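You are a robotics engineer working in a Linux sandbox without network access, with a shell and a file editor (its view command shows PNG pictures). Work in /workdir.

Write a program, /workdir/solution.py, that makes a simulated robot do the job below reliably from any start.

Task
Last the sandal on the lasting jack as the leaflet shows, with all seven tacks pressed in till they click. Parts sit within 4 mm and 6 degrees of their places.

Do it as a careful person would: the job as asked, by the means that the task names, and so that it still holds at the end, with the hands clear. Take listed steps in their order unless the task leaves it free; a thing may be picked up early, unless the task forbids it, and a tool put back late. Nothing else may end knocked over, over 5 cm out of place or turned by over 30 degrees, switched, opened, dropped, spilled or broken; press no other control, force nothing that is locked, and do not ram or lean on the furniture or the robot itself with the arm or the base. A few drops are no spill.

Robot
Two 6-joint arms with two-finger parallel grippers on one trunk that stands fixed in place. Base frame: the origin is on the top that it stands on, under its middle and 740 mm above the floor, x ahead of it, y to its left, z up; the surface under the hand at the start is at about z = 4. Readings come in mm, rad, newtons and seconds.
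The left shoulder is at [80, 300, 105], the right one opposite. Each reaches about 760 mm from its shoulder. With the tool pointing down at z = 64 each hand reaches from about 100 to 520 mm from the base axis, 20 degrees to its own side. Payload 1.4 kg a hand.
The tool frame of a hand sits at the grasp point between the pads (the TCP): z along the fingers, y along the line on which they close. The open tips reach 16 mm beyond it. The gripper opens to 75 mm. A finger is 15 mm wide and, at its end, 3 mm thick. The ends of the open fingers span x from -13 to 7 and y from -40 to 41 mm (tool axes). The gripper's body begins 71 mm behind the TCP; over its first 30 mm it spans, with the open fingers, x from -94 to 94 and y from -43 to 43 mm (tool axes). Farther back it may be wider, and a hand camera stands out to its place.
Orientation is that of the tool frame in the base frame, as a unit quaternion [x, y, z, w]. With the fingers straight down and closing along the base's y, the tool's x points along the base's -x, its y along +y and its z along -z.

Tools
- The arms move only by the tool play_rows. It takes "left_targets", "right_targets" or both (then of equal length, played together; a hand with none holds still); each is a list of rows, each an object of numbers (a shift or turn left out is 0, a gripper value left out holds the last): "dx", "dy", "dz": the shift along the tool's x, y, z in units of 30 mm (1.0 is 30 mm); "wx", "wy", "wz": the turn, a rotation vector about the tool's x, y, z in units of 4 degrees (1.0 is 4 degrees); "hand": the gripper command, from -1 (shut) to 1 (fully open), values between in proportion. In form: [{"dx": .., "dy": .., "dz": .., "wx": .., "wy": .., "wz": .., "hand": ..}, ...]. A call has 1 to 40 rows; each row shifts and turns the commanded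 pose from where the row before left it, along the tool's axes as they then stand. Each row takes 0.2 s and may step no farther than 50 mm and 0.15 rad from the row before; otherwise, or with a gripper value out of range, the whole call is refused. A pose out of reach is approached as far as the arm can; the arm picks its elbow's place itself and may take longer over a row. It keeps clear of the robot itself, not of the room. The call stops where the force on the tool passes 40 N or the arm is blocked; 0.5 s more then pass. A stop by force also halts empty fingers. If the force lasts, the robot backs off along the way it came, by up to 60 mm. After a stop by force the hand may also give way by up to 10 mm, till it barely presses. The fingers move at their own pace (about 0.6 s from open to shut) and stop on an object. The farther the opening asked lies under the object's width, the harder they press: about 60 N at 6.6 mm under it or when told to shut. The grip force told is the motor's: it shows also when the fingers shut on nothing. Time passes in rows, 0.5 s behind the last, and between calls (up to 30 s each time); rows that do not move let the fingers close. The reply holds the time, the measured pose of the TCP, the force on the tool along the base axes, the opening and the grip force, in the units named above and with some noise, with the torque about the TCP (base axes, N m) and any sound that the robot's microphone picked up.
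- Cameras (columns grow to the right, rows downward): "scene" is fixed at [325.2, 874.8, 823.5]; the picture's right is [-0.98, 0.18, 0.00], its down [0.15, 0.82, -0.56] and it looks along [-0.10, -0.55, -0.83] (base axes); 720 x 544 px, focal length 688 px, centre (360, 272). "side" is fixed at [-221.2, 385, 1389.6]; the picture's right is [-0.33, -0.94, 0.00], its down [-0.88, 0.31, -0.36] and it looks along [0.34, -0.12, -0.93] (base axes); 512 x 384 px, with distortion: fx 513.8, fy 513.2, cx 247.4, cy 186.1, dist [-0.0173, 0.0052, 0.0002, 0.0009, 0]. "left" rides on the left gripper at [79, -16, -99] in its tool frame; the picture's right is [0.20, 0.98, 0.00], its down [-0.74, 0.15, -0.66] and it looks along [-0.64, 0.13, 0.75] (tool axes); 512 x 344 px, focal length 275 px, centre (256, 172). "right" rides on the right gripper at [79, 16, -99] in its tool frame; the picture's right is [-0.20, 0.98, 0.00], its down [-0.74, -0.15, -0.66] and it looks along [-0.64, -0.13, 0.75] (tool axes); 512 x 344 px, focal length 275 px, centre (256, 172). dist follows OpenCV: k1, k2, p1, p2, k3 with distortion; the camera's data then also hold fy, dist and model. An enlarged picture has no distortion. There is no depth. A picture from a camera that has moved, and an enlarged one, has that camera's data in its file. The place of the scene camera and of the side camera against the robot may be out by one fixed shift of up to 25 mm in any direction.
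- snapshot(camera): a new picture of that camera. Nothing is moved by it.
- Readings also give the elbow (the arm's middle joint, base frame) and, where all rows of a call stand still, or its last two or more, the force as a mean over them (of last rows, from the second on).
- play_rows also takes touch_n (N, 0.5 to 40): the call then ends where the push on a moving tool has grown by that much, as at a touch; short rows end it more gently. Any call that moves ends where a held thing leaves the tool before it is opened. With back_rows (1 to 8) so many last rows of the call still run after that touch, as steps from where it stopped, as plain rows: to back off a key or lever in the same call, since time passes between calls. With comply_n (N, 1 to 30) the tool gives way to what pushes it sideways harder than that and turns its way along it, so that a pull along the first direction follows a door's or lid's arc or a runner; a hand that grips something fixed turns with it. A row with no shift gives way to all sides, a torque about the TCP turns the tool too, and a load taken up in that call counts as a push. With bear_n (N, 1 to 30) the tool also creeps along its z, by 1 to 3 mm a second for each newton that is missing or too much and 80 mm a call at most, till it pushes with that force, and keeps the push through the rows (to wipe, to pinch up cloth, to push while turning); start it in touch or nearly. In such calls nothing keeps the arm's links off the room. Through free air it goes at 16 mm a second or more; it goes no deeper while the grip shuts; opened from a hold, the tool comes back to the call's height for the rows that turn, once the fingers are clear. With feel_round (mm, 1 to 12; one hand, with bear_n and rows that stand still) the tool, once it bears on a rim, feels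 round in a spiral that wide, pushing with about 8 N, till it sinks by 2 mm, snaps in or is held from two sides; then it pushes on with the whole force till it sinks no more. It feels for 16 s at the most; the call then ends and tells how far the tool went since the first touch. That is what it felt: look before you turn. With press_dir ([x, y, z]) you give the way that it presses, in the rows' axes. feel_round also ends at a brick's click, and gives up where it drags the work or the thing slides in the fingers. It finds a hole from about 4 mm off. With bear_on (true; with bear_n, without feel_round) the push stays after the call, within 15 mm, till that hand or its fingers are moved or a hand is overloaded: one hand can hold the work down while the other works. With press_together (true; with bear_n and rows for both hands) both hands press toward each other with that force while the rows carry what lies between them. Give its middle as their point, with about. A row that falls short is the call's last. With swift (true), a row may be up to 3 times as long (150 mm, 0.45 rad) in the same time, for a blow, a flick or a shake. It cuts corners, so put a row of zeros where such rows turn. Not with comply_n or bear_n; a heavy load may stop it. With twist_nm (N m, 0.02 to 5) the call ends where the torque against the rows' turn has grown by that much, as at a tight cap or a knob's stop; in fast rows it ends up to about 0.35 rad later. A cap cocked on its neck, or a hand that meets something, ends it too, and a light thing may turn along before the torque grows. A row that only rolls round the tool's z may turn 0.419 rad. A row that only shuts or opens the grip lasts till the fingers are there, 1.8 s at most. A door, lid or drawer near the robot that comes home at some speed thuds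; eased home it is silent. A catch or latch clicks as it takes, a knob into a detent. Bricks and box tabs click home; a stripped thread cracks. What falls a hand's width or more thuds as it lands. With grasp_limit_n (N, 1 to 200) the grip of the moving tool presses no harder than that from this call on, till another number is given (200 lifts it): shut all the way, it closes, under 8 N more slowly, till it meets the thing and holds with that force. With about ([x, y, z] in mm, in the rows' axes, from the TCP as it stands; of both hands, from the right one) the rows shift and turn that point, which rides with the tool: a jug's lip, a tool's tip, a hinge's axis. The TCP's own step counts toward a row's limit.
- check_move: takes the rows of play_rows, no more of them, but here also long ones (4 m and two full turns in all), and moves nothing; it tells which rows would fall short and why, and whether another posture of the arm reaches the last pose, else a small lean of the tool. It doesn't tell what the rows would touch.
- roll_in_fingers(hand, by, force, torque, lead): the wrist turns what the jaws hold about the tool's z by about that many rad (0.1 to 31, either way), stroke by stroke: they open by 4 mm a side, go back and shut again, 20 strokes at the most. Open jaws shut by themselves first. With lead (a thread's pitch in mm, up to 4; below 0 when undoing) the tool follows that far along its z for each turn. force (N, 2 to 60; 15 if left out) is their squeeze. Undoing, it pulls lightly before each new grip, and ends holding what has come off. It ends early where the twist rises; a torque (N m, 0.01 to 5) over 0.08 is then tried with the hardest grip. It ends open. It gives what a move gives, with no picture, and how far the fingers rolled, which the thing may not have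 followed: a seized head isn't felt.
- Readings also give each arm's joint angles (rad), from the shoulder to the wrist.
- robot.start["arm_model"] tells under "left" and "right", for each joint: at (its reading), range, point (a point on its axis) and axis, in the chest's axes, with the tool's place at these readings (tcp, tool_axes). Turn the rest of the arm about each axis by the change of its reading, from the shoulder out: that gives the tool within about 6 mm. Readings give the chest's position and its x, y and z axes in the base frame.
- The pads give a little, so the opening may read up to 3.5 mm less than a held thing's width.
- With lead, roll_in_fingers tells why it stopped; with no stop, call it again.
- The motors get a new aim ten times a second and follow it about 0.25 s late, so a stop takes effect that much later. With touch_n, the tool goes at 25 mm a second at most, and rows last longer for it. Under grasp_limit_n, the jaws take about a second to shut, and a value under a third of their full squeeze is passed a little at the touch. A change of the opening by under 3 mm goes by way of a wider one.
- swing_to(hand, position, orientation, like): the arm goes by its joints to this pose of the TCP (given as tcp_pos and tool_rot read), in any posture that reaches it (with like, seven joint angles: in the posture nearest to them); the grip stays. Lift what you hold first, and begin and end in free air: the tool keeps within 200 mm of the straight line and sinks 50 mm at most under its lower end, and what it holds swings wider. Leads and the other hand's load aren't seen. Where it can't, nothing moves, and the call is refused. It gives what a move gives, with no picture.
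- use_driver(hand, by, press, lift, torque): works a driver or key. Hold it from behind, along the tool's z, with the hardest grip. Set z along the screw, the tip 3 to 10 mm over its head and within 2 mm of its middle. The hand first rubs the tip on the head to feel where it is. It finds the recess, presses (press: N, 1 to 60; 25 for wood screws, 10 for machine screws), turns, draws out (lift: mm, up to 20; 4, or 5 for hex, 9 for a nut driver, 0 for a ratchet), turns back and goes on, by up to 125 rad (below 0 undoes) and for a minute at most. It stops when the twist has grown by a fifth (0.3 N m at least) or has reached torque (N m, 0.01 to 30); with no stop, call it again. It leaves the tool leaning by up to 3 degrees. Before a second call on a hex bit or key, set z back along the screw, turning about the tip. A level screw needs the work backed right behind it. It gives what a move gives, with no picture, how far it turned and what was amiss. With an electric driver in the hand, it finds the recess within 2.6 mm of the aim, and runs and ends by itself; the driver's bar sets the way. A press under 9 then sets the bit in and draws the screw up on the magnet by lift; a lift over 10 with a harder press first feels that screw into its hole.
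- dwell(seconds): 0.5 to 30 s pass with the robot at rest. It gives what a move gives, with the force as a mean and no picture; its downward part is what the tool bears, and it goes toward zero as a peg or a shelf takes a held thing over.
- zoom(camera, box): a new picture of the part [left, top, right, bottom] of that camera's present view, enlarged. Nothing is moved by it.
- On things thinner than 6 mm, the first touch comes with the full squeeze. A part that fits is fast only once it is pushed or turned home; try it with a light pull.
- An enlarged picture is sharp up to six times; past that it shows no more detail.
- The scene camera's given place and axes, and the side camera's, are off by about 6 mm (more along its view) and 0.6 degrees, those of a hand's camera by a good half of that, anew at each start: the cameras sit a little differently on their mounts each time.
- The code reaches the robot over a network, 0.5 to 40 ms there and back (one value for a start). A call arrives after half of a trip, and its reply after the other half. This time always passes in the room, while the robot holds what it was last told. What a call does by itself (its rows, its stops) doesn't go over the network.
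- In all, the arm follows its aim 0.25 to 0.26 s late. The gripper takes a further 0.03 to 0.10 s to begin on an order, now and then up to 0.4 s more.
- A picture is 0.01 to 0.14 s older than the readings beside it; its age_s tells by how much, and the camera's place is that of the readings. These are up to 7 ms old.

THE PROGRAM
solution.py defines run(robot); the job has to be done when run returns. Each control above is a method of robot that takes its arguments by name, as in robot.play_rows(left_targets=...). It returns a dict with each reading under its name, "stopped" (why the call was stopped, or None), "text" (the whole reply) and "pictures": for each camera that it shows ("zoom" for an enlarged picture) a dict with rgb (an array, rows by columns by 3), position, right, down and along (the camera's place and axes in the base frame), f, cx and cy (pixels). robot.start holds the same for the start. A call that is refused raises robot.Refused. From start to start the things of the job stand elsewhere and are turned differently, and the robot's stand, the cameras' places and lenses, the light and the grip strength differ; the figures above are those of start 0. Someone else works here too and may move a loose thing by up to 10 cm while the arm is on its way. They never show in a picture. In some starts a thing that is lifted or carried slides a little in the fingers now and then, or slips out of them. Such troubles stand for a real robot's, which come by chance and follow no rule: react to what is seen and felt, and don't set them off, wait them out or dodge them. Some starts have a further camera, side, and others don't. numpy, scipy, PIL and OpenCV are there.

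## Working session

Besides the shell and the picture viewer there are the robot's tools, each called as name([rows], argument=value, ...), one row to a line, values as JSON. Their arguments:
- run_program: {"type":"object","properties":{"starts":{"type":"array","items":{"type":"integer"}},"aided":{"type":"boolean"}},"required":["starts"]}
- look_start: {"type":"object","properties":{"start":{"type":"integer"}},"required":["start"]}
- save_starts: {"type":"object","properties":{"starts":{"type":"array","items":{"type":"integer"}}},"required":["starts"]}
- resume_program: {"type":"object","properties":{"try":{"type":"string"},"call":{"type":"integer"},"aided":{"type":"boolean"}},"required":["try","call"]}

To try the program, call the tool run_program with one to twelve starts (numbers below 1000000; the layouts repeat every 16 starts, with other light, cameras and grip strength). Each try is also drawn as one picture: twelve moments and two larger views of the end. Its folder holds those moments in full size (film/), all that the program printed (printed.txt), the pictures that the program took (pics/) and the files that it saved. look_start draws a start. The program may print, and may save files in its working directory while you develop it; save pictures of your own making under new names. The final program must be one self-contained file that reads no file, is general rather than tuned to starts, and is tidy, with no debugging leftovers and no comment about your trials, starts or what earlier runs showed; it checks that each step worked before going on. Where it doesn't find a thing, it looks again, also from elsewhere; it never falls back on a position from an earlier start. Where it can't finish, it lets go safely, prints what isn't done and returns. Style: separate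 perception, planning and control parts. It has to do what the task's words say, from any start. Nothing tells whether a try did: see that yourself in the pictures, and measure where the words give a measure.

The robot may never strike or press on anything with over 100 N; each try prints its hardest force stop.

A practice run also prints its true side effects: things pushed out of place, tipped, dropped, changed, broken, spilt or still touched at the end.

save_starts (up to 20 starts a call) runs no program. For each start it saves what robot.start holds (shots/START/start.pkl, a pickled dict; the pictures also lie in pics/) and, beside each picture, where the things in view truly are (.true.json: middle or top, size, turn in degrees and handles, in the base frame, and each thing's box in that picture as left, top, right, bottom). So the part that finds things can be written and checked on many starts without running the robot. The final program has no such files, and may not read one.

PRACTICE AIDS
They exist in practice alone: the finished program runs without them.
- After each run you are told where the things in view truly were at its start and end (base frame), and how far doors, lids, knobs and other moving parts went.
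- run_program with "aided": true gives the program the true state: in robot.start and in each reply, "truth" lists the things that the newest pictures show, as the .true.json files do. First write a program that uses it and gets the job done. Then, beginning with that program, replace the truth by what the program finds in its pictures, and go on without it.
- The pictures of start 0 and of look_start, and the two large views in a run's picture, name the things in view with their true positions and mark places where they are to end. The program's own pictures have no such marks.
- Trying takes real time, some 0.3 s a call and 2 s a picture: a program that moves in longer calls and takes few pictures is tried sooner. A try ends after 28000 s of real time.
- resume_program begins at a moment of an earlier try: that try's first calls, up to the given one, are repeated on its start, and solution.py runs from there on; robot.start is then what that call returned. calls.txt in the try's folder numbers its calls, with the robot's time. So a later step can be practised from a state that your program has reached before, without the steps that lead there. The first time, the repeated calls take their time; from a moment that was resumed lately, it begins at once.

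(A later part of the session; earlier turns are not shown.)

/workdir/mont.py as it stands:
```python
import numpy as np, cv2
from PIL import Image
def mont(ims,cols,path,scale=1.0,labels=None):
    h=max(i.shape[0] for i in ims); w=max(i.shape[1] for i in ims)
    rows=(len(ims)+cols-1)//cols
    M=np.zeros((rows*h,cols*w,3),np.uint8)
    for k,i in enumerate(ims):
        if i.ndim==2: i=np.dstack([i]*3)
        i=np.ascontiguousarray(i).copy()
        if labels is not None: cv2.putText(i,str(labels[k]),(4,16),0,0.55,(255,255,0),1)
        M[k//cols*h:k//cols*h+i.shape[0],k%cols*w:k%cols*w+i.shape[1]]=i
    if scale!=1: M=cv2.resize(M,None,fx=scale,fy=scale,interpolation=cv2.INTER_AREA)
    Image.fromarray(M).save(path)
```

```bash
cd /workdir; cat src/b1_parts.py
```

```text
# ======================================================================
# What the parts, the bench and the hands look like
#
# The last's frame has its origin at the heel end of the sole, x toward the toe and z out of the sole.
# The parts that go on it share these axes; the bench is given in the jack's frame.
# ======================================================================

LAST_SECTIONS = np.array([      # x, depth, half widths at the shares of the depth in LAST_LEVELS
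    [0.6, 53.0, 7.1, 6.8, 6.3, 5.3, 4.6, 4.2, 3.8], [9.2, 66.8, 18.3, 17.7, 16.4, 13.6, 11.6, 10.5, 9.8],
    [22, 73.8, 23.9, 23.4, 21.8, 17.6, 14.6, 12.6, 11.3], [46, 73.8, 25.5, 25.4, 23.9, 18.9, 15.1, 12.6, 11.4],
    [85, 73.8, 25.8, 25.7, 24.2, 19.5, 15.3, 12.6, 11.4], [101, 65.2, 27.2, 27.1, 25.4, 21.1, 16.5, 13.0, 11.4],
    [116, 53.0, 31.1, 31.0, 29.5, 24.9, 19.1, 14.3, 11.9], [131, 43.0, 35.4, 35.3, 34.2, 28.7, 22.0, 15.3, 12.3],
    [146, 36.1, 37.6, 37.5, 36.5, 30.6, 22.9, 15.2, 11.7], [161, 31.1, 38.0, 37.9, 36.9, 30.8, 22.3, 15.0, 10.3],
    [181, 26.0, 36.6, 36.5, 35.1, 29.5, 20.7, 14.8, 7.4], [201, 21.5, 32.5, 32.4, 30.1, 25.7, 19.0, 14.4, 4.0],
    [213.4, 18.2, 27.6, 27.5, 25.3, 22.2, 17.8, 13.7, 1.8], [221, 14.2, 23.0, 22.9, 21.0, 19.0, 15.9, 12.2, 0.6],
    [225.8, 12.1, 17.2, 17.1, 15.7, 14.3, 12.3, 9.4, 0.2]])
LAST_LEVELS = np.array([0, 0.2, 0.45, 0.68, 0.85, 0.96, 1])
INSOLE_OUTLINE = [(0, 5.1), (3, 11.4), (10.8, 19.4), (21.4, 23.7), (46, 25.8), (86, 26.1), (101, 27.6), (116, 31.5),
                  (131, 35.9), (146, 38.0), (161, 38.3), (181, 36.9), (201, 32.9), (214.3, 27.4), (222, 22.2), (226, 16.3)]
HOLES = {"vamp strap": [(140, -27), (140, 27)], "toe band": [(185, -24), (185, 24)],
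         "heel piece": [(34, -16), (34, 16), (210, 0)]}
PINS = (64, 108)
INSOLE, SHEET, SHANK = 2.4, 1.8, 1.5        # thicknesses
TAB_TOP = INSOLE + SHEET
LAST_ON_JACK = pose([-50.3, 0, 134])
LAST_ON_STAND = pose([-206.1, 145.3, 88])
MIRROR = np.diag([1.0, -1, 1, 1])


def hole_rims(places, z, radius, normal=Z):
    return joined([drawn(circle(x, y, z + 0.05 * normal[2], radius, 12), normal) for x, y in places])


def last_shape():
    halves = [np.c_[np.full(7, row[0]), row[2:], -row[1] * LAST_LEVELS] for row in LAST_SECTIONS]
    body = loft([np.r_[half, half[::-1] * [1, -1, 1]] for half in halves])
    pins = [turned(x, 0, [(0, 1.65), (5.4, 1.65), (8.8, 0.5)], 8) for x in PINS]
    return joined([body, hole_rims(sum(HOLES.values(), []), 0, 1.6), hole_rims([(30.8, 0), (69.8, 0)], -73.8, 6.3, -Z)] + pins)


def insole_shape():
    holes = sum(HOLES.values(), []) + [(x, 0) for x in PINS]
    sheet = loft([[(x, w, 0), (x, -w, 0), (x, -w, -INSOLE), (x, w, -INSOLE)] for x, w in INSOLE_OUTLINE])
    return sheet + hole_rims(holes, 0, 2.1) + hole_rims(holes, -INSOLE, 2.1, -Z)


def shank_shape():
    holes = [(-22, 0), (22, 0)]
    return joined([box([-32, 32], [-8, 8], [-SHANK, 0]), box([-13.8, 13.8], [-1.6, 1.6], [0, 0.7]),
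                   hole_rims(holes, 0, 2.55), hole_rims(holes, -SHANK, 2.55, -Z)])


def strap_rims(half_width, heel_side, toe_side):
    """The outer lines of a strap's two rims, from one tab's end round to the other's."""
    halves = [np.c_[np.full(len(side), x), side] for x, side in ((-half_width, heel_side), (half_width, toe_side))]
    return np.array([np.r_[half, half[::-1] * [1, -1, 1]] for half in halves])


def strap_shape(rims, hole):
    inner = [np.c_[rim[:, 0], offset_line(rim[:, 1:], -SHEET)] for rim in rims]
    holes = [(0, -hole), (0, hole)]
    band = loft(np.stack([rims[0], rims[1], inner[1], inner[0]], 1))
    return band + hole_rims(holes, 0, 2.55) + hole_rims(holes, -SHEET, 2.55, -Z)


VAMP_RIMS = strap_rims(
    12, [(18, 0), (42.4, 0), (42.4, -12.8), (39.7, -26.9), (30.3, -41.8), (22.6, -48.3), (12.3, -53.9)],
    [(18, 0), (42.4, 0), (42.4, -10.4), (39.7, -21.8), (30.2, -33.6), (22.5, -38.6), (12.3, -42.9)])
BAND_RIMS = strap_rims(
    11, [(15.1, 0), (41.8, 0), (41.5, -10.4), (39.0, -19.0), (29.6, -28.9), (22.6, -32.9), (12.2, -36.3)],
    [(15.1, 0), (38.0, 0), (37.6, -9.8), (35.4, -17.0), (26.8, -25.4), (20.6, -28.3), (12.4, -31.0)])


def heel_shape():
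    halves = ([(14, 29.3), (-12.6, 28.2), (-26.4, 22.2), (-34.7, 13.8), (-38, 5.6)],
              [(14, 7.7), (-9, 7.7), (-14.8, 5.7), (-17.7, 3.9), (-18.6, 1.6)])
    outer, inner = [np.r_[half, np.array(half)[::-1] * [1, -1]] for half in halves]
    wall = offset_line(outer, 2.0)
    corners = [(wall, -SHEET), (wall, -28.7), (outer, -28.7), (outer, 0), (inner, 0), (inner, -SHEET)]
    holes = [(0, -16), (0, 16)]
    body = loft(np.stack([np.c_[line, np.full(len(line), z)] for line, z in corners], 1))
    return body + hole_rims(holes, 0, 2.45) + hole_rims(holes, -SHEET, 2.45, -Z)


def tack_shape():
    head = turned(0, 0, [(0, 5.0), (0.9, 5.9), (2.5, 5.95), (7, 5.3), (11.5, 5.75), (13.4, 5.95), (14, 5.5)])
    return head + turned(0, 0, [(-12, 0.15), (-8.6, 0.9), (0, 0.9)], 8)


def posts(x, y, z):
    """The two posts and the toe rest that carry the last, standing on the level z."""
    pair = [turned(x + dx, y, [(z, 4.6), (z + top - 2.6, 4.6), (z + top, 3)], 12) for dx, top in ((-19.5, 36), (19.5, 21.8))]
    return joined(pair + [box([x + 60.8, x + 71], [y - 10.7, y + 10.7], [z, z + 26.4])])


JACK = joined([box([-64.3, 64.3], [-49.8, 39.1], [0, 8.2]), box([-36.3, 72.2], [-13.6, 13.6], [52.4, 60.2]),
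               turned(0, 0, [(8.2, 27), (16, 17.3), (52.4, 14.2)]), posts(0, 0, 60.2),
               drawn([(-45, -47.7, 8.5), (45.5, -47.7, 8.5), (45.5, -31.1, 8.5), (-45, -31.1, 8.5)])])
STAND = box([-204, -80], [115, 175], [0, 14]) + posts(-155.8, 145.3, 14)
RACKS = [([-196, -130], [-65, 65], [0, 18]),                                            # tack block
         ([91, 99], [205, 234], [0, 14]), ([99, 145], [215, 224], [0, 14]), ([145, 153], [205, 234], [0, 14]),
         ([234, 270.5], [-34, 34], [0, 36]), ([300.5, 333], [-34, 34], [0, 28]),         # strap racks
         ([81, 90], [108, 168], [0, 14]), ([90, 270], [130, 146], [0, 14])]              # insole rack
NEIGHBOURS = [([380, 900], [-85, 460], [0, 75]), ([430, 900], [280, 460], [0, 300]),     # the next job's kit
              ([-1200, 1200], [450, 600], [0, 600]), ([-1200, -335], [300, 460], [0, 500])]
LEAFLET = pose([0, 275, 0], rot(X * -30.8 * DEG)), ([-154, 267], [0, 200], [-20, 312])
BENCH_TOP = [-333, 378], [-290, 420]

FINGER_SECTIONS = np.array([    # z, the rear and front x, the inner y, the outer y at the rear and at the front
    [14.1, -1.9, 5.0, 0, 0.5, 0.5], [12.65, -5.6, 6.8, 0, 1.1, 2.3], [5.05, -12.2, 7.2, 0, 2.0, 3.4],
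    [-2.0, -17.9, 7.3, 0, 3.6, 4.55], [-12.45, -25.9, 7.5, 0, 5.7, 6.15], [-22, -34.0, 7.7, 0.5, 9.3, 9.6],
    [-37, -46.8, 8.0, 1.3, 16.2, 15.5], [-47, -59.3, 8.0, 2.0, 20.6, 19.7], [-54, -84, 8.0, 2.5, 24.0, 23.7],
    [-63, -86, 8.0, 2.5, 27.0, 27.0]])


@functools.lru_cache(64)
def fingers(opening, swell=0.0):
    """Both fingers in the tool frame, if wanted a little larger than life."""
    one = loft([[(rear - swell, inner, z + swell), (front + swell, inner, z + swell),
                 (front + swell, at_front + swell, z + swell), (rear - swell, at_rear + swell, z + swell)]
                for z, rear, front, inner, at_rear, at_front in FINGER_SECTIONS]).moved(pose(Y * opening / 2))
    return one + one.moved(MIRROR)


@functools.lru_cache(64)
def hand_shape(opening):
    """What of the hand hides things from its own camera."""
    bases = [box([-88, 10], sorted([side * opening / 2, side * (opening / 2 + 28)]), [-76, -58]) for side in (-1, 1)]
    return joined([fingers(opening, 0.6), box([-94, 12], [-50, 50], [-100, -60])] + bases)


def gripper_grips(centre, closing, approach, width, reach, tilts, cost=0.0, touching=False):
    """Grasps about one line of closing: the fingertips pass the centre by the reach, along the approach."""
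    tip = np.array([(x, 0, z) for z, rear, front, *_ in FINGER_SECTIONS[:5] for x in (rear, front)])
    closing = unit(closing)
    approach = unit(approach - closing * np.dot(approach, closing))
    grasps = []
    for tilt, side in itertools.product(tilts, (1, -1)):
        R = frame_zy(centre, rot(closing * tilt * DEG) @ approach, side * closing)[:3, :3]
        middle = R @ [0.5, 0, min(10, 14 - reach / 2)]
        origin = centre - middle + approach * (reach - ((tip @ R.T - middle) @ approach).max())
        grasps.append(Grasp(pose(origin, R), width, approach, touching, cost + 0.4 * (tilt / 45) ** 2))
    return grasps
```

```bash
cd /workdir; cat src/c1_calib.py src/c2_fit.py dev.py
```

```text
# ======================================================================
# Perception: pictures and the calibration of arms and hand cameras
# ======================================================================

class Calibration:
    """Where an arm and its camera truly are, given what the motors read."""

    SIGMA = np.r_[[2 * DEG] * 6, [4.0] * 3, [0.45 * DEG] * 3, 0.3]
    GIVE = np.array([0, 0.045, 0.08, 0.42, 0.55, 0.8]) * DEG     # per N m of gravity
    PLAY = np.array([0.12, 0.01, 0, 0, 0, 0.01]) * DEG

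    def __init__(self, kin, told_mount):
        self.kin, self.told_mount = kin, told_mount
        self.values = np.zeros(len(self.SIGMA))

    def gravity(self, q):
        p, axes, T = self.kin.joint_lines(q)
        hand = T[..., :3, :3] @ np.array([-35.0, 0, -85]) + T[..., :3, 3]
        links = [(1.3, (p[..., 1, :] + p[..., 2, :]) / 2), (1.0, (p[..., 2, :] + p[..., 3, :]) / 2),
                 (0.45, (p[..., 3, :] + p[..., 4, :]) / 2), (0.35, p[..., 5, :]), (0.6, hand)]
        torque = np.zeros(np.shape(q))
        for j, (mass, centre) in enumerate(links):
            each = (np.cross(centre[..., None, :] - p, -0.0098 * mass * Z) * axes).sum(-1)
            torque[..., :j + 2] += each[..., :j + 2]
        return torque

    def error(self, q, heading=0, values=None):
        values = self.values if values is None else values
        return values[:6] + (1 + values[12]) * self.GIVE * self.gravity(q) - self.PLAY * heading

    def mount(self, values=None):
        return self.told_mount @ twist((self.values if values is None else values)[6:12])

    def tool(self, q, heading=0, values=None):
        return self.kin.forward(q + self.error(q, heading, values))

    def joints(self, T):
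        """The readings at which the tool truly has the pose T."""
        q = self.kin.inverse(T)
        return q - self.error(q)


class View:
    """One picture of a hand camera. Pixel centres have whole coordinates."""

    def __init__(self, picture, calibration, heading, opening, stand=0):
        self.rgb, self.f = picture["rgb"], picture["f"]
        self.centre = np.array([picture["cx"], picture["cy"]]) - 0.5
        self.size = np.array(self.rgb.shape[1::-1])
        self.calibration, self.heading, self.opening = calibration, heading, opening
        self.told, self.stand, self.cache = told_pose(picture), stand, {}
        self.update()

    def update(self):
        cal = self.calibration
        self.q = cal.kin.inverse(self.told @ inv(cal.told_mount))
        self.tool = cal.tool(self.q, self.heading)
        self.pose = self.tool @ cal.mount()

    def project(self, points):
        c = apply(inv(self.pose), points)
        return self.f * c[..., :2] / np.maximum(c[..., 2:], 1.0) + self.centre

    def rays(self, pixels):
        flat = (np.asarray(pixels, float) - self.centre) / self.f
        return unit(np.concatenate([flat, np.ones_like(flat[..., :1])], -1)) @ self.pose[:3, :3].T

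    def on_level(self, pixels, z):
        rays, eye = self.rays(pixels), self.pose[:3, 3]
        return eye + rays * (z - eye[2]) / np.minimum(rays[..., 2:], -0.02)

    def behind_hand(self, pixels, depth):
        return np.zeros(len(pixels), bool)

    def inside(self, pixels, border=0):
        return ((pixels >= border) & (pixels <= self.size - 1 - border)).all(-1)


def told_pose(picture):
    axes = np.column_stack([picture["right"], picture["down"], picture["along"]])
    return pose(picture["position"], Rotation.from_matrix(axes).as_matrix())


def nearest_point(origins, rays):
    across = np.eye(3) - rays[:, :, None] * rays[:, None, :]
    return np.linalg.solve(across.sum(0) + 1e-9 * np.eye(3), np.einsum("nij,nj->i", across, origins))


def keypoints(view, usable):
    grey = cv2.resize(cv2.cvtColor(view.rgb, cv2.COLOR_RGB2GRAY), None, fx=2, fy=2, interpolation=cv2.INTER_CUBIC)
    mask = cv2.resize(usable.astype(np.uint8), grey.shape[::-1], interpolation=cv2.INTER_NEAREST)
    found, marks = cv2.SIFT_create(1500, contrastThreshold=0.015).detectAndCompute(grey, mask)
    if len(found) < 2:
        return np.zeros((0, 2)), np.zeros((0, 128), np.float32)
    pixels = (np.array([k.pt for k in found]) - 0.75) / 2
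    return pixels, np.sqrt(marks / np.maximum(marks.sum(1, keepdims=True), 1))


def link_keypoints(views, features, tolerance, ratio):
    """Pairs (view, keypoint, view, keypoint) that look alike and whose rays meet near the bench."""
    rays = [v.rays(f[0]).astype(np.float32) for v, f in zip(views, features)]
    pairs = []
    for i, j in itertools.combinations(range(len(views)), 2):
        if min(len(rays[i]), len(rays[j])) < 10:
            continue
        A, B = views[i].pose[:3, 3], views[j].pose[:3, 3]
        off_plane = np.abs(unit(np.cross(rays[i], B - A)).astype(np.float32) @ rays[j].T)
        distance = 2 - 2 * features[i][1] @ features[j][1].T
        distance[off_plane > max(tolerance, 0.02)] = 4
        a, b = np.arange(len(distance)), distance.argmin(1)
        best = distance[a, b]
        mutual = distance.argmin(0)[b] == a
        distance[a, b] = 4
        good = mutual & (best < ratio ** 2 * distance.min(1)) & (best < 0.16) & (off_plane[a, b] < tolerance)
        cosine = (rays[i] * rays[j][b]).sum(1)
        reach = (rays[i] @ (B - A) - cosine * (rays[j][b] @ (B - A))) / np.maximum(1 - cosine ** 2, 1e-6)
        height = A[2] + reach * rays[i][:, 2]
        good &= (reach > 80) & (reach < 900) & (np.abs(height - 120) < 160 + 800 * tolerance) & (cosine < 0.997)
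        if good.sum() >= 6:
            pairs += [(i, m, j, n) for m, n in zip(a[good], b[good])]
    return pairs


def chain_links(pairs):
    parent = {}

    def root(node):
        while parent.setdefault(node, node) != node:
            node = parent[node]
        return node

    for i, m, j, n in pairs:
        parent[root((i, m))] = root((j, n))
    groups = {}
    for node in list(parent):
        groups.setdefault(root(node), []).append(node)
    return [g for g in groups.values() if len({i for i, _ in g}) == len(g)]


def adjust_bundle(views, features, tracks, loose, extra=None):
    """Fits the calibrations so that the rays of each track meet. Returns the share that does."""
    cals = list({id(v.calibration): v.calibration for v in views}.values())
    size, count = len(Calibration.SIGMA), len(views)
    cam = np.array([i for t in tracks for i, _ in t])
    spot = np.repeat(np.arange(len(tracks)), [len(t) for t in tracks])
    pixels = np.array([features[i][0][k] for t in tracks for i, k in t])
    focal = np.array([v.f for v in views])[cam, None]
    seen = (pixels - np.array([v.centre for v in views])[cam]) / focal
    sigma = np.r_[np.tile(Calibration.SIGMA, len(cals)), np.tile([0.3] * 3 + [0.07 * DEG] * 3, count)]
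    x = np.r_[np.concatenate([c.values for c in cals]), np.zeros(6 * count)]
    first = size * len(cals)

    def cameras(x):
        P = np.zeros((count, 4, 4))
        for n, cal in enumerate(cals):
            own = [i for i, v in enumerate(views) if v.calibration is cal]
            values = x[n * size:(n + 1) * size]
            q, heading = np.array([views[i].q for i in own]), np.array([views[i].heading for i in own])
            P[own] = cal.tool(q, heading, values) @ cal.mount(values)
        jitter = x[first:].reshape(-1, 6)
        P[:, :3, 3] += jitter[:, :3]
        P[:, :3, :3] = Rotation.from_rotvec(jitter[:, 3:]).as_matrix() @ P[:, :3, :3]
        return P

    def summed(index, n, terms):
        out = np.zeros((n,) + terms.shape[1:])
        np.add.at(out, index, terms)
        return out

    P = cameras(x)
    rays = np.einsum("nij,nj->ni", P[cam, :3, :3], unit(np.c_[seen, np.ones(len(seen))]))
    across = np.eye(3) - rays[:, :, None] * rays[:, None, :]
    points = np.linalg.solve(summed(spot, len(tracks), across) + 1e-9 * np.eye(3),
                             summed(spot, len(tracks), across @ P[cam, :3, 3:]))[..., 0]
    for scale in np.geomspace(loose, 0.6, 14):
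        P = cameras(x)
        moves = np.zeros((6 * count, len(x)))
        moves[:, first:] = np.eye(6 * count)
        for k in range(first):
            Q = cameras(x + 1e-3 * sigma * (np.arange(len(x)) == k))
            turn = rotvec(Q[:, :3, :3] @ np.swapaxes(P[:, :3, :3], 1, 2))
            moves[:, k] = np.c_[Q[:, :3, 3] - P[:, :3, 3], turn].ravel() / (1e-3 * sigma[k])
        R, d = P[cam, :3, :3], points[spot] - P[cam, :3, 3]
        c = np.einsum("nji,nj->ni", R, d)
        depth = np.maximum(c[:, 2:], 40)
        miss = (c[:, :2] / depth - seen) * focal
        length = np.linalg.norm(miss, axis=1)
        weight = ((c[:, 2] > 40) / (1 + (length / scale) ** 2) / (0.6 * scale))[:, None, None]
        flat = np.concatenate([np.tile(np.eye(2), (len(c), 1, 1)), -(c[:, :2] / depth)[:, :, None]], 2)
        by_point = weight * (focal / depth)[:, :, None] * flat @ np.swapaxes(R, 1, 2)
        by_camera = np.concatenate([-by_point, np.cross(by_point, d[:, None, :])], 2)
        r = weight * miss[:, :, None]
        pt, ct = np.swapaxes(by_point, 1, 2), np.swapaxes(by_camera, 1, 2)
        V = np.linalg.inv(summed(spot, len(tracks), pt @ by_point) + 1e-5 * np.eye(3))
        W = np.zeros((len(tracks), count, 6, 3))
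        W[spot, cam] = ct @ by_point
        W = W.reshape(len(tracks), -1, 3)
        point_pull = summed(spot, len(tracks), pt @ r)
        WV = (W @ V).transpose(1, 0, 2).reshape(6 * count, -1)
        S = -WV @ W.transpose(1, 0, 2).reshape(6 * count, -1).T
        for i, block in enumerate(summed(cam, count, ct @ by_camera)):
            S[6 * i:6 * i + 6, 6 * i:6 * i + 6] += block
        g = summed(cam, count, ct @ r).ravel() - WV @ point_pull.ravel()
        H, pull = moves.T @ S @ moves + np.diag(sigma ** -2), moves.T @ g + x / sigma ** 2
        for n, cal in enumerate(cals if extra else []):
            own = slice(n * size, (n + 1) * size)
            more_H, more_pull = extra(cal, x[own])
            H[own, own] += more_H
            pull[own] += more_pull
        step = -np.linalg.solve(H, pull)
        x += step
        points -= (V @ (point_pull + np.swapaxes(W, 1, 2) @ (moves @ step)[:, None]))[..., 0].clip(-60, 60)
    covariance = np.linalg.inv(H)
    for n, cal in enumerate(cals):
        cal.values = x[n * size:(n + 1) * size].copy()
        cal.covariance = covariance[n * size:(n + 1) * size, n * size:(n + 1) * size]
    for view in views:
        view.update()
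    return np.bincount(cam[length < 1], minlength=count)


def calibrate(views, usable, extra=None):
    """Calibrates both arms from pictures of the bench. Returns the good keypoints per picture."""
    features = [keypoints(v, usable(v)) for v in views]
    for tolerance, ratio, loose in ((0.2, 0.72, 25), (0.03, 0.8, 6), (0.006, 0.85, 2)):
        pairs = link_keypoints(views, features, tolerance, ratio)
        tracks = chain_links(pairs) if tolerance < 0.1 else [[(i, m), (j, n)] for i, m, j, n in pairs]
        if len(tracks) < 30:
            return np.zeros(len(views), int)
        support = adjust_bundle(views, features, tracks, loose, extra)
    return support


# ======================================================================
# Perception: fitting a shape's edges to pictures
# ======================================================================

def tones(view, blur):
    """Brightness and two hue channels, scaled so that shadows count less than changes of colour."""
    blur = 2 ** round(math.log2(max(blur, 0.7) / 0.7)) * 0.7
    if blur not in view.cache:
        rgb = cv2.GaussianBlur(view.rgb.astype(np.float32), (0, 0), blur)
        r, g, b = cv2.split(rgb)
        total = r + g + b + 60
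        view.cache[blur] = cv2.merge([np.sqrt(total) * 5, (r - g) * 420 / total, (r + g - 2 * b) * 170 / total])
    return view.cache[blur]


def covered(points, triangles, slack):
    """Which points lie behind one of the triangles; all in the camera's frame."""
    triangles = triangles[(triangles[:, :, 2] > 5).all(1)]
    if not len(triangles) or not len(points):
        return np.zeros(len(points), bool)
    flat, corners = points[:, :2] / points[:, 2:], triangles[..., :2] / triangles[..., 2:]
    volume = np.linalg.det(triangles)
    near = ((corners.max(1) > flat.min(0)) & (corners.min(1) < flat.max(0))).all(1) & (volume < -1e-3)
    shares = points.astype(np.float32) @ np.linalg.inv(triangles[near]).transpose(2, 1, 0).astype(np.float32)
    within = shares.min(0) > 1e-5
    return (within & (shares.sum(0) > 1 + slack / points[:, 2:])).any(1)


class Outline:
    """Points along those edges of a posed shape that a view shows."""

    def __init__(self, mesh, T, view, blockers=(), spacing=5.0):
        to_camera = inv(view.pose) @ T
        eye = inv(to_camera)[:3, 3]
        ends, sides, crease = mesh.edges
        facing = np.einsum("eki,ei->ek", sides, unit(eye - mesh.points[ends[:, 0]]))
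        rim = (facing[:, 0] > 0) != (facing[:, 1] > 0)
        corners = apply(to_camera, mesh.points)
        use = (rim | crease & (facing.min(1) > 0.12)) & (corners[ends, 2] > 10).all(1)
        ends, rim, outward = ends[use], rim[use], sides[use].sum(1)
        pixels = view.f * corners[ends, :2] / corners[ends, 2:]
        run = pixels[:, 1] - pixels[:, 0]
        reach = np.cumsum(np.r_[0, np.linalg.norm(run, axis=1)])
        marks = np.arange(spacing / 2, reach[-1], spacing)
        edge = np.searchsorted(reach, marks) - 1
        share = ((marks - reach[edge]) / (reach[edge + 1] - reach[edge]))[:, None]
        c = corners[ends[edge, 0]] * (1 - share) + corners[ends[edge, 1]] * share
        normals = unit(run[edge] @ np.array([[0, -1], [1, 0]]))
        beyond = c + 0.1 * outward[edge] @ to_camera[:3, :3].T
        normals *= np.where(((beyond[:, :2] / beyond[:, 2:] - c[:, :2] / c[:, 2:]) * normals).sum(1) < 0, -1, 1)[:, None]
        pixels = view.f * c[:, :2] / c[:, 2:] + view.centre
        keep = np.ones(len(c), bool)
        keep[covered(c, corners[mesh.faces], 0.6)] = False
        self.possible = int(keep.sum())
        keep &= view.inside(pixels, 2)
        if keep.any():
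            keep[keep] = ~view.behind_hand(pixels[keep], c[keep, 2])
        for other, where in blockers:
            keep[keep] = ~covered(c[keep], apply(inv(view.pose) @ where, other.points)[other.faces], 1.0)
        self.ends, self.share, self.rim = ends[edge][keep], share[keep], rim[edge][keep]
        self.pixels, self.normals, self.depth = pixels[keep], normals[keep], c[keep, 2]
        self.points = self.on(mesh)

    def on(self, mesh):
        return mesh.points[self.ends[:, 0]] * (1 - self.share) + mesh.points[self.ends[:, 1]] * self.share

    def profiles(self, view, reach):
        """Offsets along the normals, and how strong an edge of the picture is at each (0 to 1, at peaks only)."""
        step = max(0.5, reach / 12)
        offsets = np.arange(-round(reach / step) - 2, round(reach / step) + 3) * step
        image, along = tones(view, step), self.normals @ np.array([[0, 1], [-1, 0]])
        line = self.pixels[:, None] + offsets[:, None] * self.normals[:, None]
        strip = sum(cv2.remap(image, (line + k * max(step, 1.2) * along[:, None]).astype(np.float32), None,
                              cv2.INTER_LINEAR, borderMode=cv2.BORDER_REPLICATE) for k in (-1, 0, 1)) / 3
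        slope = np.linalg.norm(strip[:, 2:] - strip[:, :-2], axis=2) * max(step, 1.0) ** 0.7 / step
        left, middle, right = slope[:, :-2], slope[:, 1:-1], slope[:, 2:]
        peak = (middle >= left) & (middle > right)
        where = offsets[2:-2] + step * np.where(peak, 0.5 * (left - right) / np.minimum(left - 2 * middle + right, -1e-6), 0)
        strength = middle ** 2 / (middle ** 2 + 5.0 ** 2) * (middle / (slope.max(1, keepdims=True) + 1e-6)) ** 0.7
        return where, strength * peak


def pull_to_edges(where, strength, moved, sigma):
    """For outline points that have moved so far: the distance to their edges, and a weight."""
    apart = moved[:, None] - where
    odds = strength * np.exp(-0.5 * (apart / sigma) ** 2)
    total = odds.sum(1)
    return (odds * apart).sum(1) / (total + 1e-9), total / (total + 0.12), odds.max(1)


class Fit:
    """A shape's pose, the share of its outline that the pictures confirm, and the pose's covariance."""

    def __init__(self, T, support=0.0, seen=0.0, covariance=None):
        self.pose, self.support, self.seen = T, support, seen
        self.covariance = np.eye(6) * 1e4 if covariance is None else covariance

    def doubt(self, points):
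        """The largest standard deviation (mm) in the place of any of these points of the shape."""
        J = np.concatenate([np.tile(np.eye(3), (len(points), 1, 1)), np.cross(np.asarray(points)[:, None], np.eye(3))], 2)
        return math.sqrt(np.linalg.eigvalsh(J @ self.covariance @ np.swapaxes(J, 1, 2)).max())


def fit_shape(mesh, T, views, reach, sigma=(20, 20, 20, 0.5, 0.5, 0.5), blockers=(), anchor=None, frames=None,
              finest=0.0, samples=260):
    """Moves a shape by up to about reach (mm) till its edges lie on those of the pictures.

    sigma tells how far it may stray from the anchor pose along and about the base axes. The result
    holds for the arm as it stood in the last view; earlier stands may be a little off. frames gives
    for each view the pose of what the shape rides on.
    """
    anchor = T if anchor is None else anchor
    frames = [np.eye(4)] * len(views) if frames is None else frames
    stands = list(dict.fromkeys(v.stand for v in views[::-1]))
    unknowns = 6 * len(stands)
    slips = np.zeros((len(stands), 6))
    centre = (mesh.points.min(0) + mesh.points.max(0)) / 2
    extent = np.ptp(mesh.points, axis=0).max()
    scales = [v.f / max(np.linalg.norm(apply(F @ T, centre) - v.pose[:3, 3]), 30) for v, F in zip(views, frames)]
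    floor = max(finest, 2.5 / max(scales))
    levels = list(np.geomspace(max(reach, floor), floor, int(math.log(max(reach / floor, 1)) / 0.6) + 2))
    for level in levels:
        found = []
        for view, F, scale in zip(views, frames, scales):
            k = stands.index(view.stand)
            spacing = max(2.5, min(extent * scale, 500) * 5 / samples)
            outline = Outline(mesh, F @ T @ twist(slips[k]), view, blockers, spacing)
            if len(outline.points) > 3:
                pixels = max(level * scale, 2.5)
                found.append((view, F, k, outline, pixels) + outline.profiles(view, pixels * 1.3))
        if not found:
            return Fit(T)
        for narrow in (0.55, 0.42, 0.32):
            H, pull, good, count = np.zeros((unknowns, unknowns)), np.zeros(unknowns), 0.0, 0
            for view, F, k, outline, pixels, where, strength in found:
                to_camera = inv(view.pose) @ F @ T @ twist(slips[k])
                c = apply(to_camera, outline.points)
                flat = c[:, :2] / c[:, 2:]
                moved = ((view.f * flat + view.centre - outline.pixels) * outline.normals).sum(1)
                miss, weight, best = pull_to_edges(where, strength, moved, narrow * pixels)
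                push = view.f / c[:, 2:] * np.c_[outline.normals, -(outline.normals * flat).sum(1)] @ to_camera[:3, :3]
                J = np.zeros((len(c), unknowns))
                J[:, :6] = J[:, 6 * k:6 * k + 6] = np.c_[push, np.cross(outline.points, push)]
                weight = weight / (narrow * pixels * 1.5) ** 2
                H += (J.T * weight) @ J
                pull += (J.T * weight) @ miss
                good, count = good + np.minimum(best * 2, 1).sum(), count + len(c)
            R = T[:3, :3]
            J = np.block([[R, R @ np.cross(centre, np.eye(3))], [np.zeros((3, 3)), R]]) / np.array(sigma)[:, None]
            stray = np.r_[apply(T, centre) - apply(anchor, centre), rotvec(R @ anchor[:3, :3].T)] / sigma
            H[:6, :6] += J.T @ J
            pull[:6] += J.T @ stray
            stiffness = np.tile(1 / np.array([0.6] * 3 + [0.12 * DEG] * 3) ** 2, len(stands) - 1)
            H[6:, 6:] += np.diag(stiffness)
            pull[6:] += stiffness * slips[1:].ravel()
            step = -np.linalg.solve(H, pull)
            T = T @ twist(step[:6])
            slips[1:] += step[6:].reshape(-1, 6)
    seen = max(len(f[3].points) / max(f[3].possible, 1) for f in found)
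    return Fit(T, good / count, seen, np.linalg.inv(H)[:6, :6])
import pickle,sys,time,os
import numpy as np
from mont import mont
import glob
_src=''.join(open(f).read() for f in sorted(glob.glob('/workdir/src/*.py'))); open('/tmp/all_%d.py'%os.getuid(),'w').write(_src); exec(compile(_src,'/tmp/all_%d.py'%os.getuid(),'exec'))
np.set_printoptions(suppress=True,precision=2,linewidth=170)
def load(run):
    D=pickle.load(open(f'/workdir/runs/{run}/log.pkl','rb')); M=pickle.load(open('/workdir/exp/masks.pkl','rb'))
    C={h:Calibration(Kinematics(D['model'][h],np.array([0,0,105.])),M[h+'C']) for h in('left','right')}
    for h in C: C[h].values=D['cal'][h]
    V={}
    for l in D['log']:
        v=View(l['pic'],C[l['arm']],l['head'],l['opening'],stand=tuple(l['q'])); v.arm=l['arm']; v.other=l.get('other'); V.setdefault(l['tag'],[]).append(v)
    return V,C
def ortho(v,T,xr,yr,sc=4,step=10,gamma=0.7):
    """plane z=0 of frame T; x to the right, y up"""
    xs=np.arange(xr[0],xr[1],1/sc); ys=np.arange(yr[1],yr[0],-1/sc)
    G=np.stack(list(np.meshgrid(xs,ys))+[np.zeros((len(ys),len(xs)))],-1)
    p=v.project(apply(T,G)).astype(np.float32)
    im=cv2.remap(v.rgb,p[...,0],p[...,1],cv2.INTER_CUBIC); im=(255*(im/255.)**gamma).astype(np.uint8)
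    o=im.copy()
    for x in range(int(np.ceil(xr[0]/step))*step,int(xr[1])+1,step):
        u=int(round((x-xr[0])*sc)); cv2.line(o,(u,0),(u,len(ys)),(255,255,0) if x==0 else (255,255,255),1)
        if x%(2*step)==0: cv2.putText(im,str(x),(u+1,len(ys)-3),0,0.35,(255,255,0),1); cv2.putText(o,str(x),(u+1,len(ys)-3),0,0.35,(255,255,0),1)
    for y in range(int(np.ceil(yr[0]/step))*step,int(yr[1])+1,step):
        u=int(round((yr[1]-y)*sc)); cv2.line(o,(0,u),(len(xs),u),(255,255,0) if y==0 else (255,255,255),1)
        if y%(2*step)==0: cv2.putText(im,str(y),(1,u-2),0,0.35,(255,255,0),1); cv2.putText(o,str(y),(1,u-2),0,0.35,(255,255,0),1)
    return cv2.addWeighted(im,0.7,o,0.3,0)
def plane(o,x,y): return pose(o,np.column_stack([x,y,np.cross(x,y)]))

def overlay(v,items,up=1,gamma=0.8,crop=None):
    im=(255*(v.rgb/255.)**gamma).astype(np.uint8)
    if up!=1: im=cv2.resize(im,None,fx=up,fy=up,interpolation=cv2.INTER_CUBIC)
    cols=[(255,0,255),(0,255,255),(255,255,0),(255,128,0),(0,0,255),(255,255,255)]; P=[]
    for k,(m,T) in enumerate(items):
        o=Outline(m,T,v,spacing=4/up)
        for p in np.round((o.pixels+0.5)*up-0.5).astype(int): im[p[1],p[0]]=cols[k%6]; im[min(p[1]+1,len(im)-1),p[0]]=cols[k%6]; P.append(p)
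    return im
def tri(views,pix):
    return nearest_point(np.array([v.pose[:3,3] for v in views]),np.array([v.rays(p) for v,p in zip(views,pix)]))
def shapefit(build,P,scenes,levels=(4,3,2,1.3,0.9,0.6,0.45),psig=3.0,sig=None,posesig=(5,5,5,.1,.1,.1),keep=None,slip=(0.5,0.1),reg=None,verbose=True,spacing=4,minpx=2.0):
    """scenes: list of [T, views, (builder override)]; P dict of params (arrays ok). returns P, poses, slips"""
    keys=list(P); shp={k:np.shape(P[k]) for k in keys}
    x=np.concatenate([np.ravel(P[k]).astype(float) for k in keys]); x0=x.copy()
    ps=np.concatenate([np.full(np.size(P[k]),1.0)*np.ravel((sig or {}).get(k,psig)) for k in keys])
    def un(x):
        o={};i=0
        for k in keys:
            n=int(np.prod(shp[k])); o[k]=x[i:i+n].reshape(shp[k]) if shp[k] else x[i]; i+=n
        return o
    Ts=[s[0].copy() for s in scenes]; T0=[t.copy() for t in Ts]
    VV=[(si,v) for si,s in enumerate(scenes) for v in s[1]]
    st=list(dict.fromkeys((si,v.stand) for si,v in VV)); slips=np.zeros((len(st),6))
    n=len(x); N=n+6*len(Ts)+6*len(st)
    for level in levels:
        found=[]; xs=x.copy(); memo={}
        for si,v in VV:
            ar=getattr(v,'args',())
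            if ar not in memo: m0=build(un(x),*ar); memo[ar]=m0,np.array([(build(un(x+0.01*np.eye(n)[i]),*ar).points-m0.points)/0.01 for i in range(n)])
            m0,D=memo[ar]
            k=st.index((si,v.stand)); T=Ts[si]@twist(slips[k])
            o=Outline(m0,T,v,scenes[si][2] if len(scenes[si])>2 else (),spacing=spacing)
            if keep:
                kk=keep(o,v)
                for a in('ends','share','rim','pixels','normals','depth','points'): setattr(o,a,getattr(o,a)[kk])
            if len(o.points)<5: continue
            px=max(level*v.f/np.median(o.depth),minpx)
            found.append((si,v,k,o,px,D[:,o.ends[:,0]]*(1-o.share)+D[:,o.ends[:,1]]*o.share)+o.profiles(v,px*1.3))
        for narrow in (.55,.45,.38,.32):
            H=np.zeros((N,N)); g=np.zeros(N); good=cnt=0; ms=[]
            for si,v,k,o,px,Dp,where,strength in found:
                tc=inv(v.pose)@Ts[si]@twist(slips[k]); pts=o.points+np.einsum('i,ipk->pk',x-xs,Dp); c=apply(tc,pts); flat=c[:,:2]/c[:,2:]
                moved=((v.f*flat+v.centre-o.pixels)*o.normals).sum(1)
                miss,w,best=pull_to_edges(where,strength,moved,narrow*px)
                push=v.f/c[:,2:]*np.c_[o.normals,-(o.normals*flat).sum(1)]@tc[:3,:3]
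                J=np.zeros((len(c),N)); J[:,:n]=np.einsum('pk,ipk->pi',push,Dp); J6=np.c_[push,np.cross(pts,push)]
                J[:,n+6*si:n+6*si+6]=J6; j=n+6*len(Ts)+6*k; J[:,j:j+6]=J6
                ms+=list((miss*c[:,2]/v.f)[w>0.6]); w=w/(narrow*px*1.5)**2; H+=(J.T*w)@J; g+=(J.T*w)@miss; good+=np.minimum(best*2,1).sum(); cnt+=len(c)
            pw=np.r_[1/ps**2,np.tile(1/np.array(posesig)**2,len(Ts)),np.tile(1/np.array([slip[0]+.3]*3+[slip[1]*DEG]*3)**2,len(st))]
            pr=np.r_[x-x0,np.concatenate([np.r_[(inv(a)@b)[:3,3],rotvec(inv(a)@b)] for a,b in zip(T0,Ts)]),slips.ravel()]
            H+=np.diag(pw); g+=pw*pr
            if reg:
                r0=reg(un(x)); Jr=np.array([(reg(un(x+0.01*np.eye(n)[i]))-r0)/0.01 for i in range(n)]).T; H[:n,:n]+=Jr.T@Jr; g[:n]+=Jr.T@r0
            d=-np.linalg.solve(H,g); x=x+d[:n]
            for i in range(len(Ts)): Ts[i]=Ts[i]@twist(d[n+6*i:n+6*i+6])
            slips+=d[n+6*len(Ts):].reshape(-1,6)
    sd=un(np.sqrt(np.diag(np.linalg.inv(H)))[:n]); P=un(x)
    if verbose:
        print('support %.2f rms %.3f slips'%(good/cnt,np.std(ms)),slips[:,:3].std(0))
        print('; '.join(f'{k}={np.round(P[k],2).tolist()}'+('?' if np.max(sd[k])>0.4 else '') for k in keys))
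        for T in Ts: print('pose',T[:3,3],Rotation.from_matrix(T[:3,:3]).as_euler('xyz',degrees=True))
    return P,Ts,{(si,id(v)):Ts[si]@twist(slips[st.index((si,v.stand))]) for si,v in VV}

def perview(m,T,vs,tries=(([0,0,0],1.5),([0,0,0],3),([0,0,0],6)),sigma=(4,4,4,.02,.02,.02)):
    sc=[]
    for v in vs:
        f=max([fit_shape(m,T@twist(np.r_[d,0,0,0]),[v],r,sigma=sigma,anchor=T) for d,r in tries],key=lambda f:f.support)
        print(round(f.support,2),(inv(T)@f.pose)[:3,3],end='; '); sc.append([f.pose,[v]])
    print(); return sc
def showP(P): print('; '.join(f'{k}={np.round(P[k],2).tolist()}' for k in P))
def gam(v): return (255*(v.rgb/255.)**0.75).astype(np.uint8)
```

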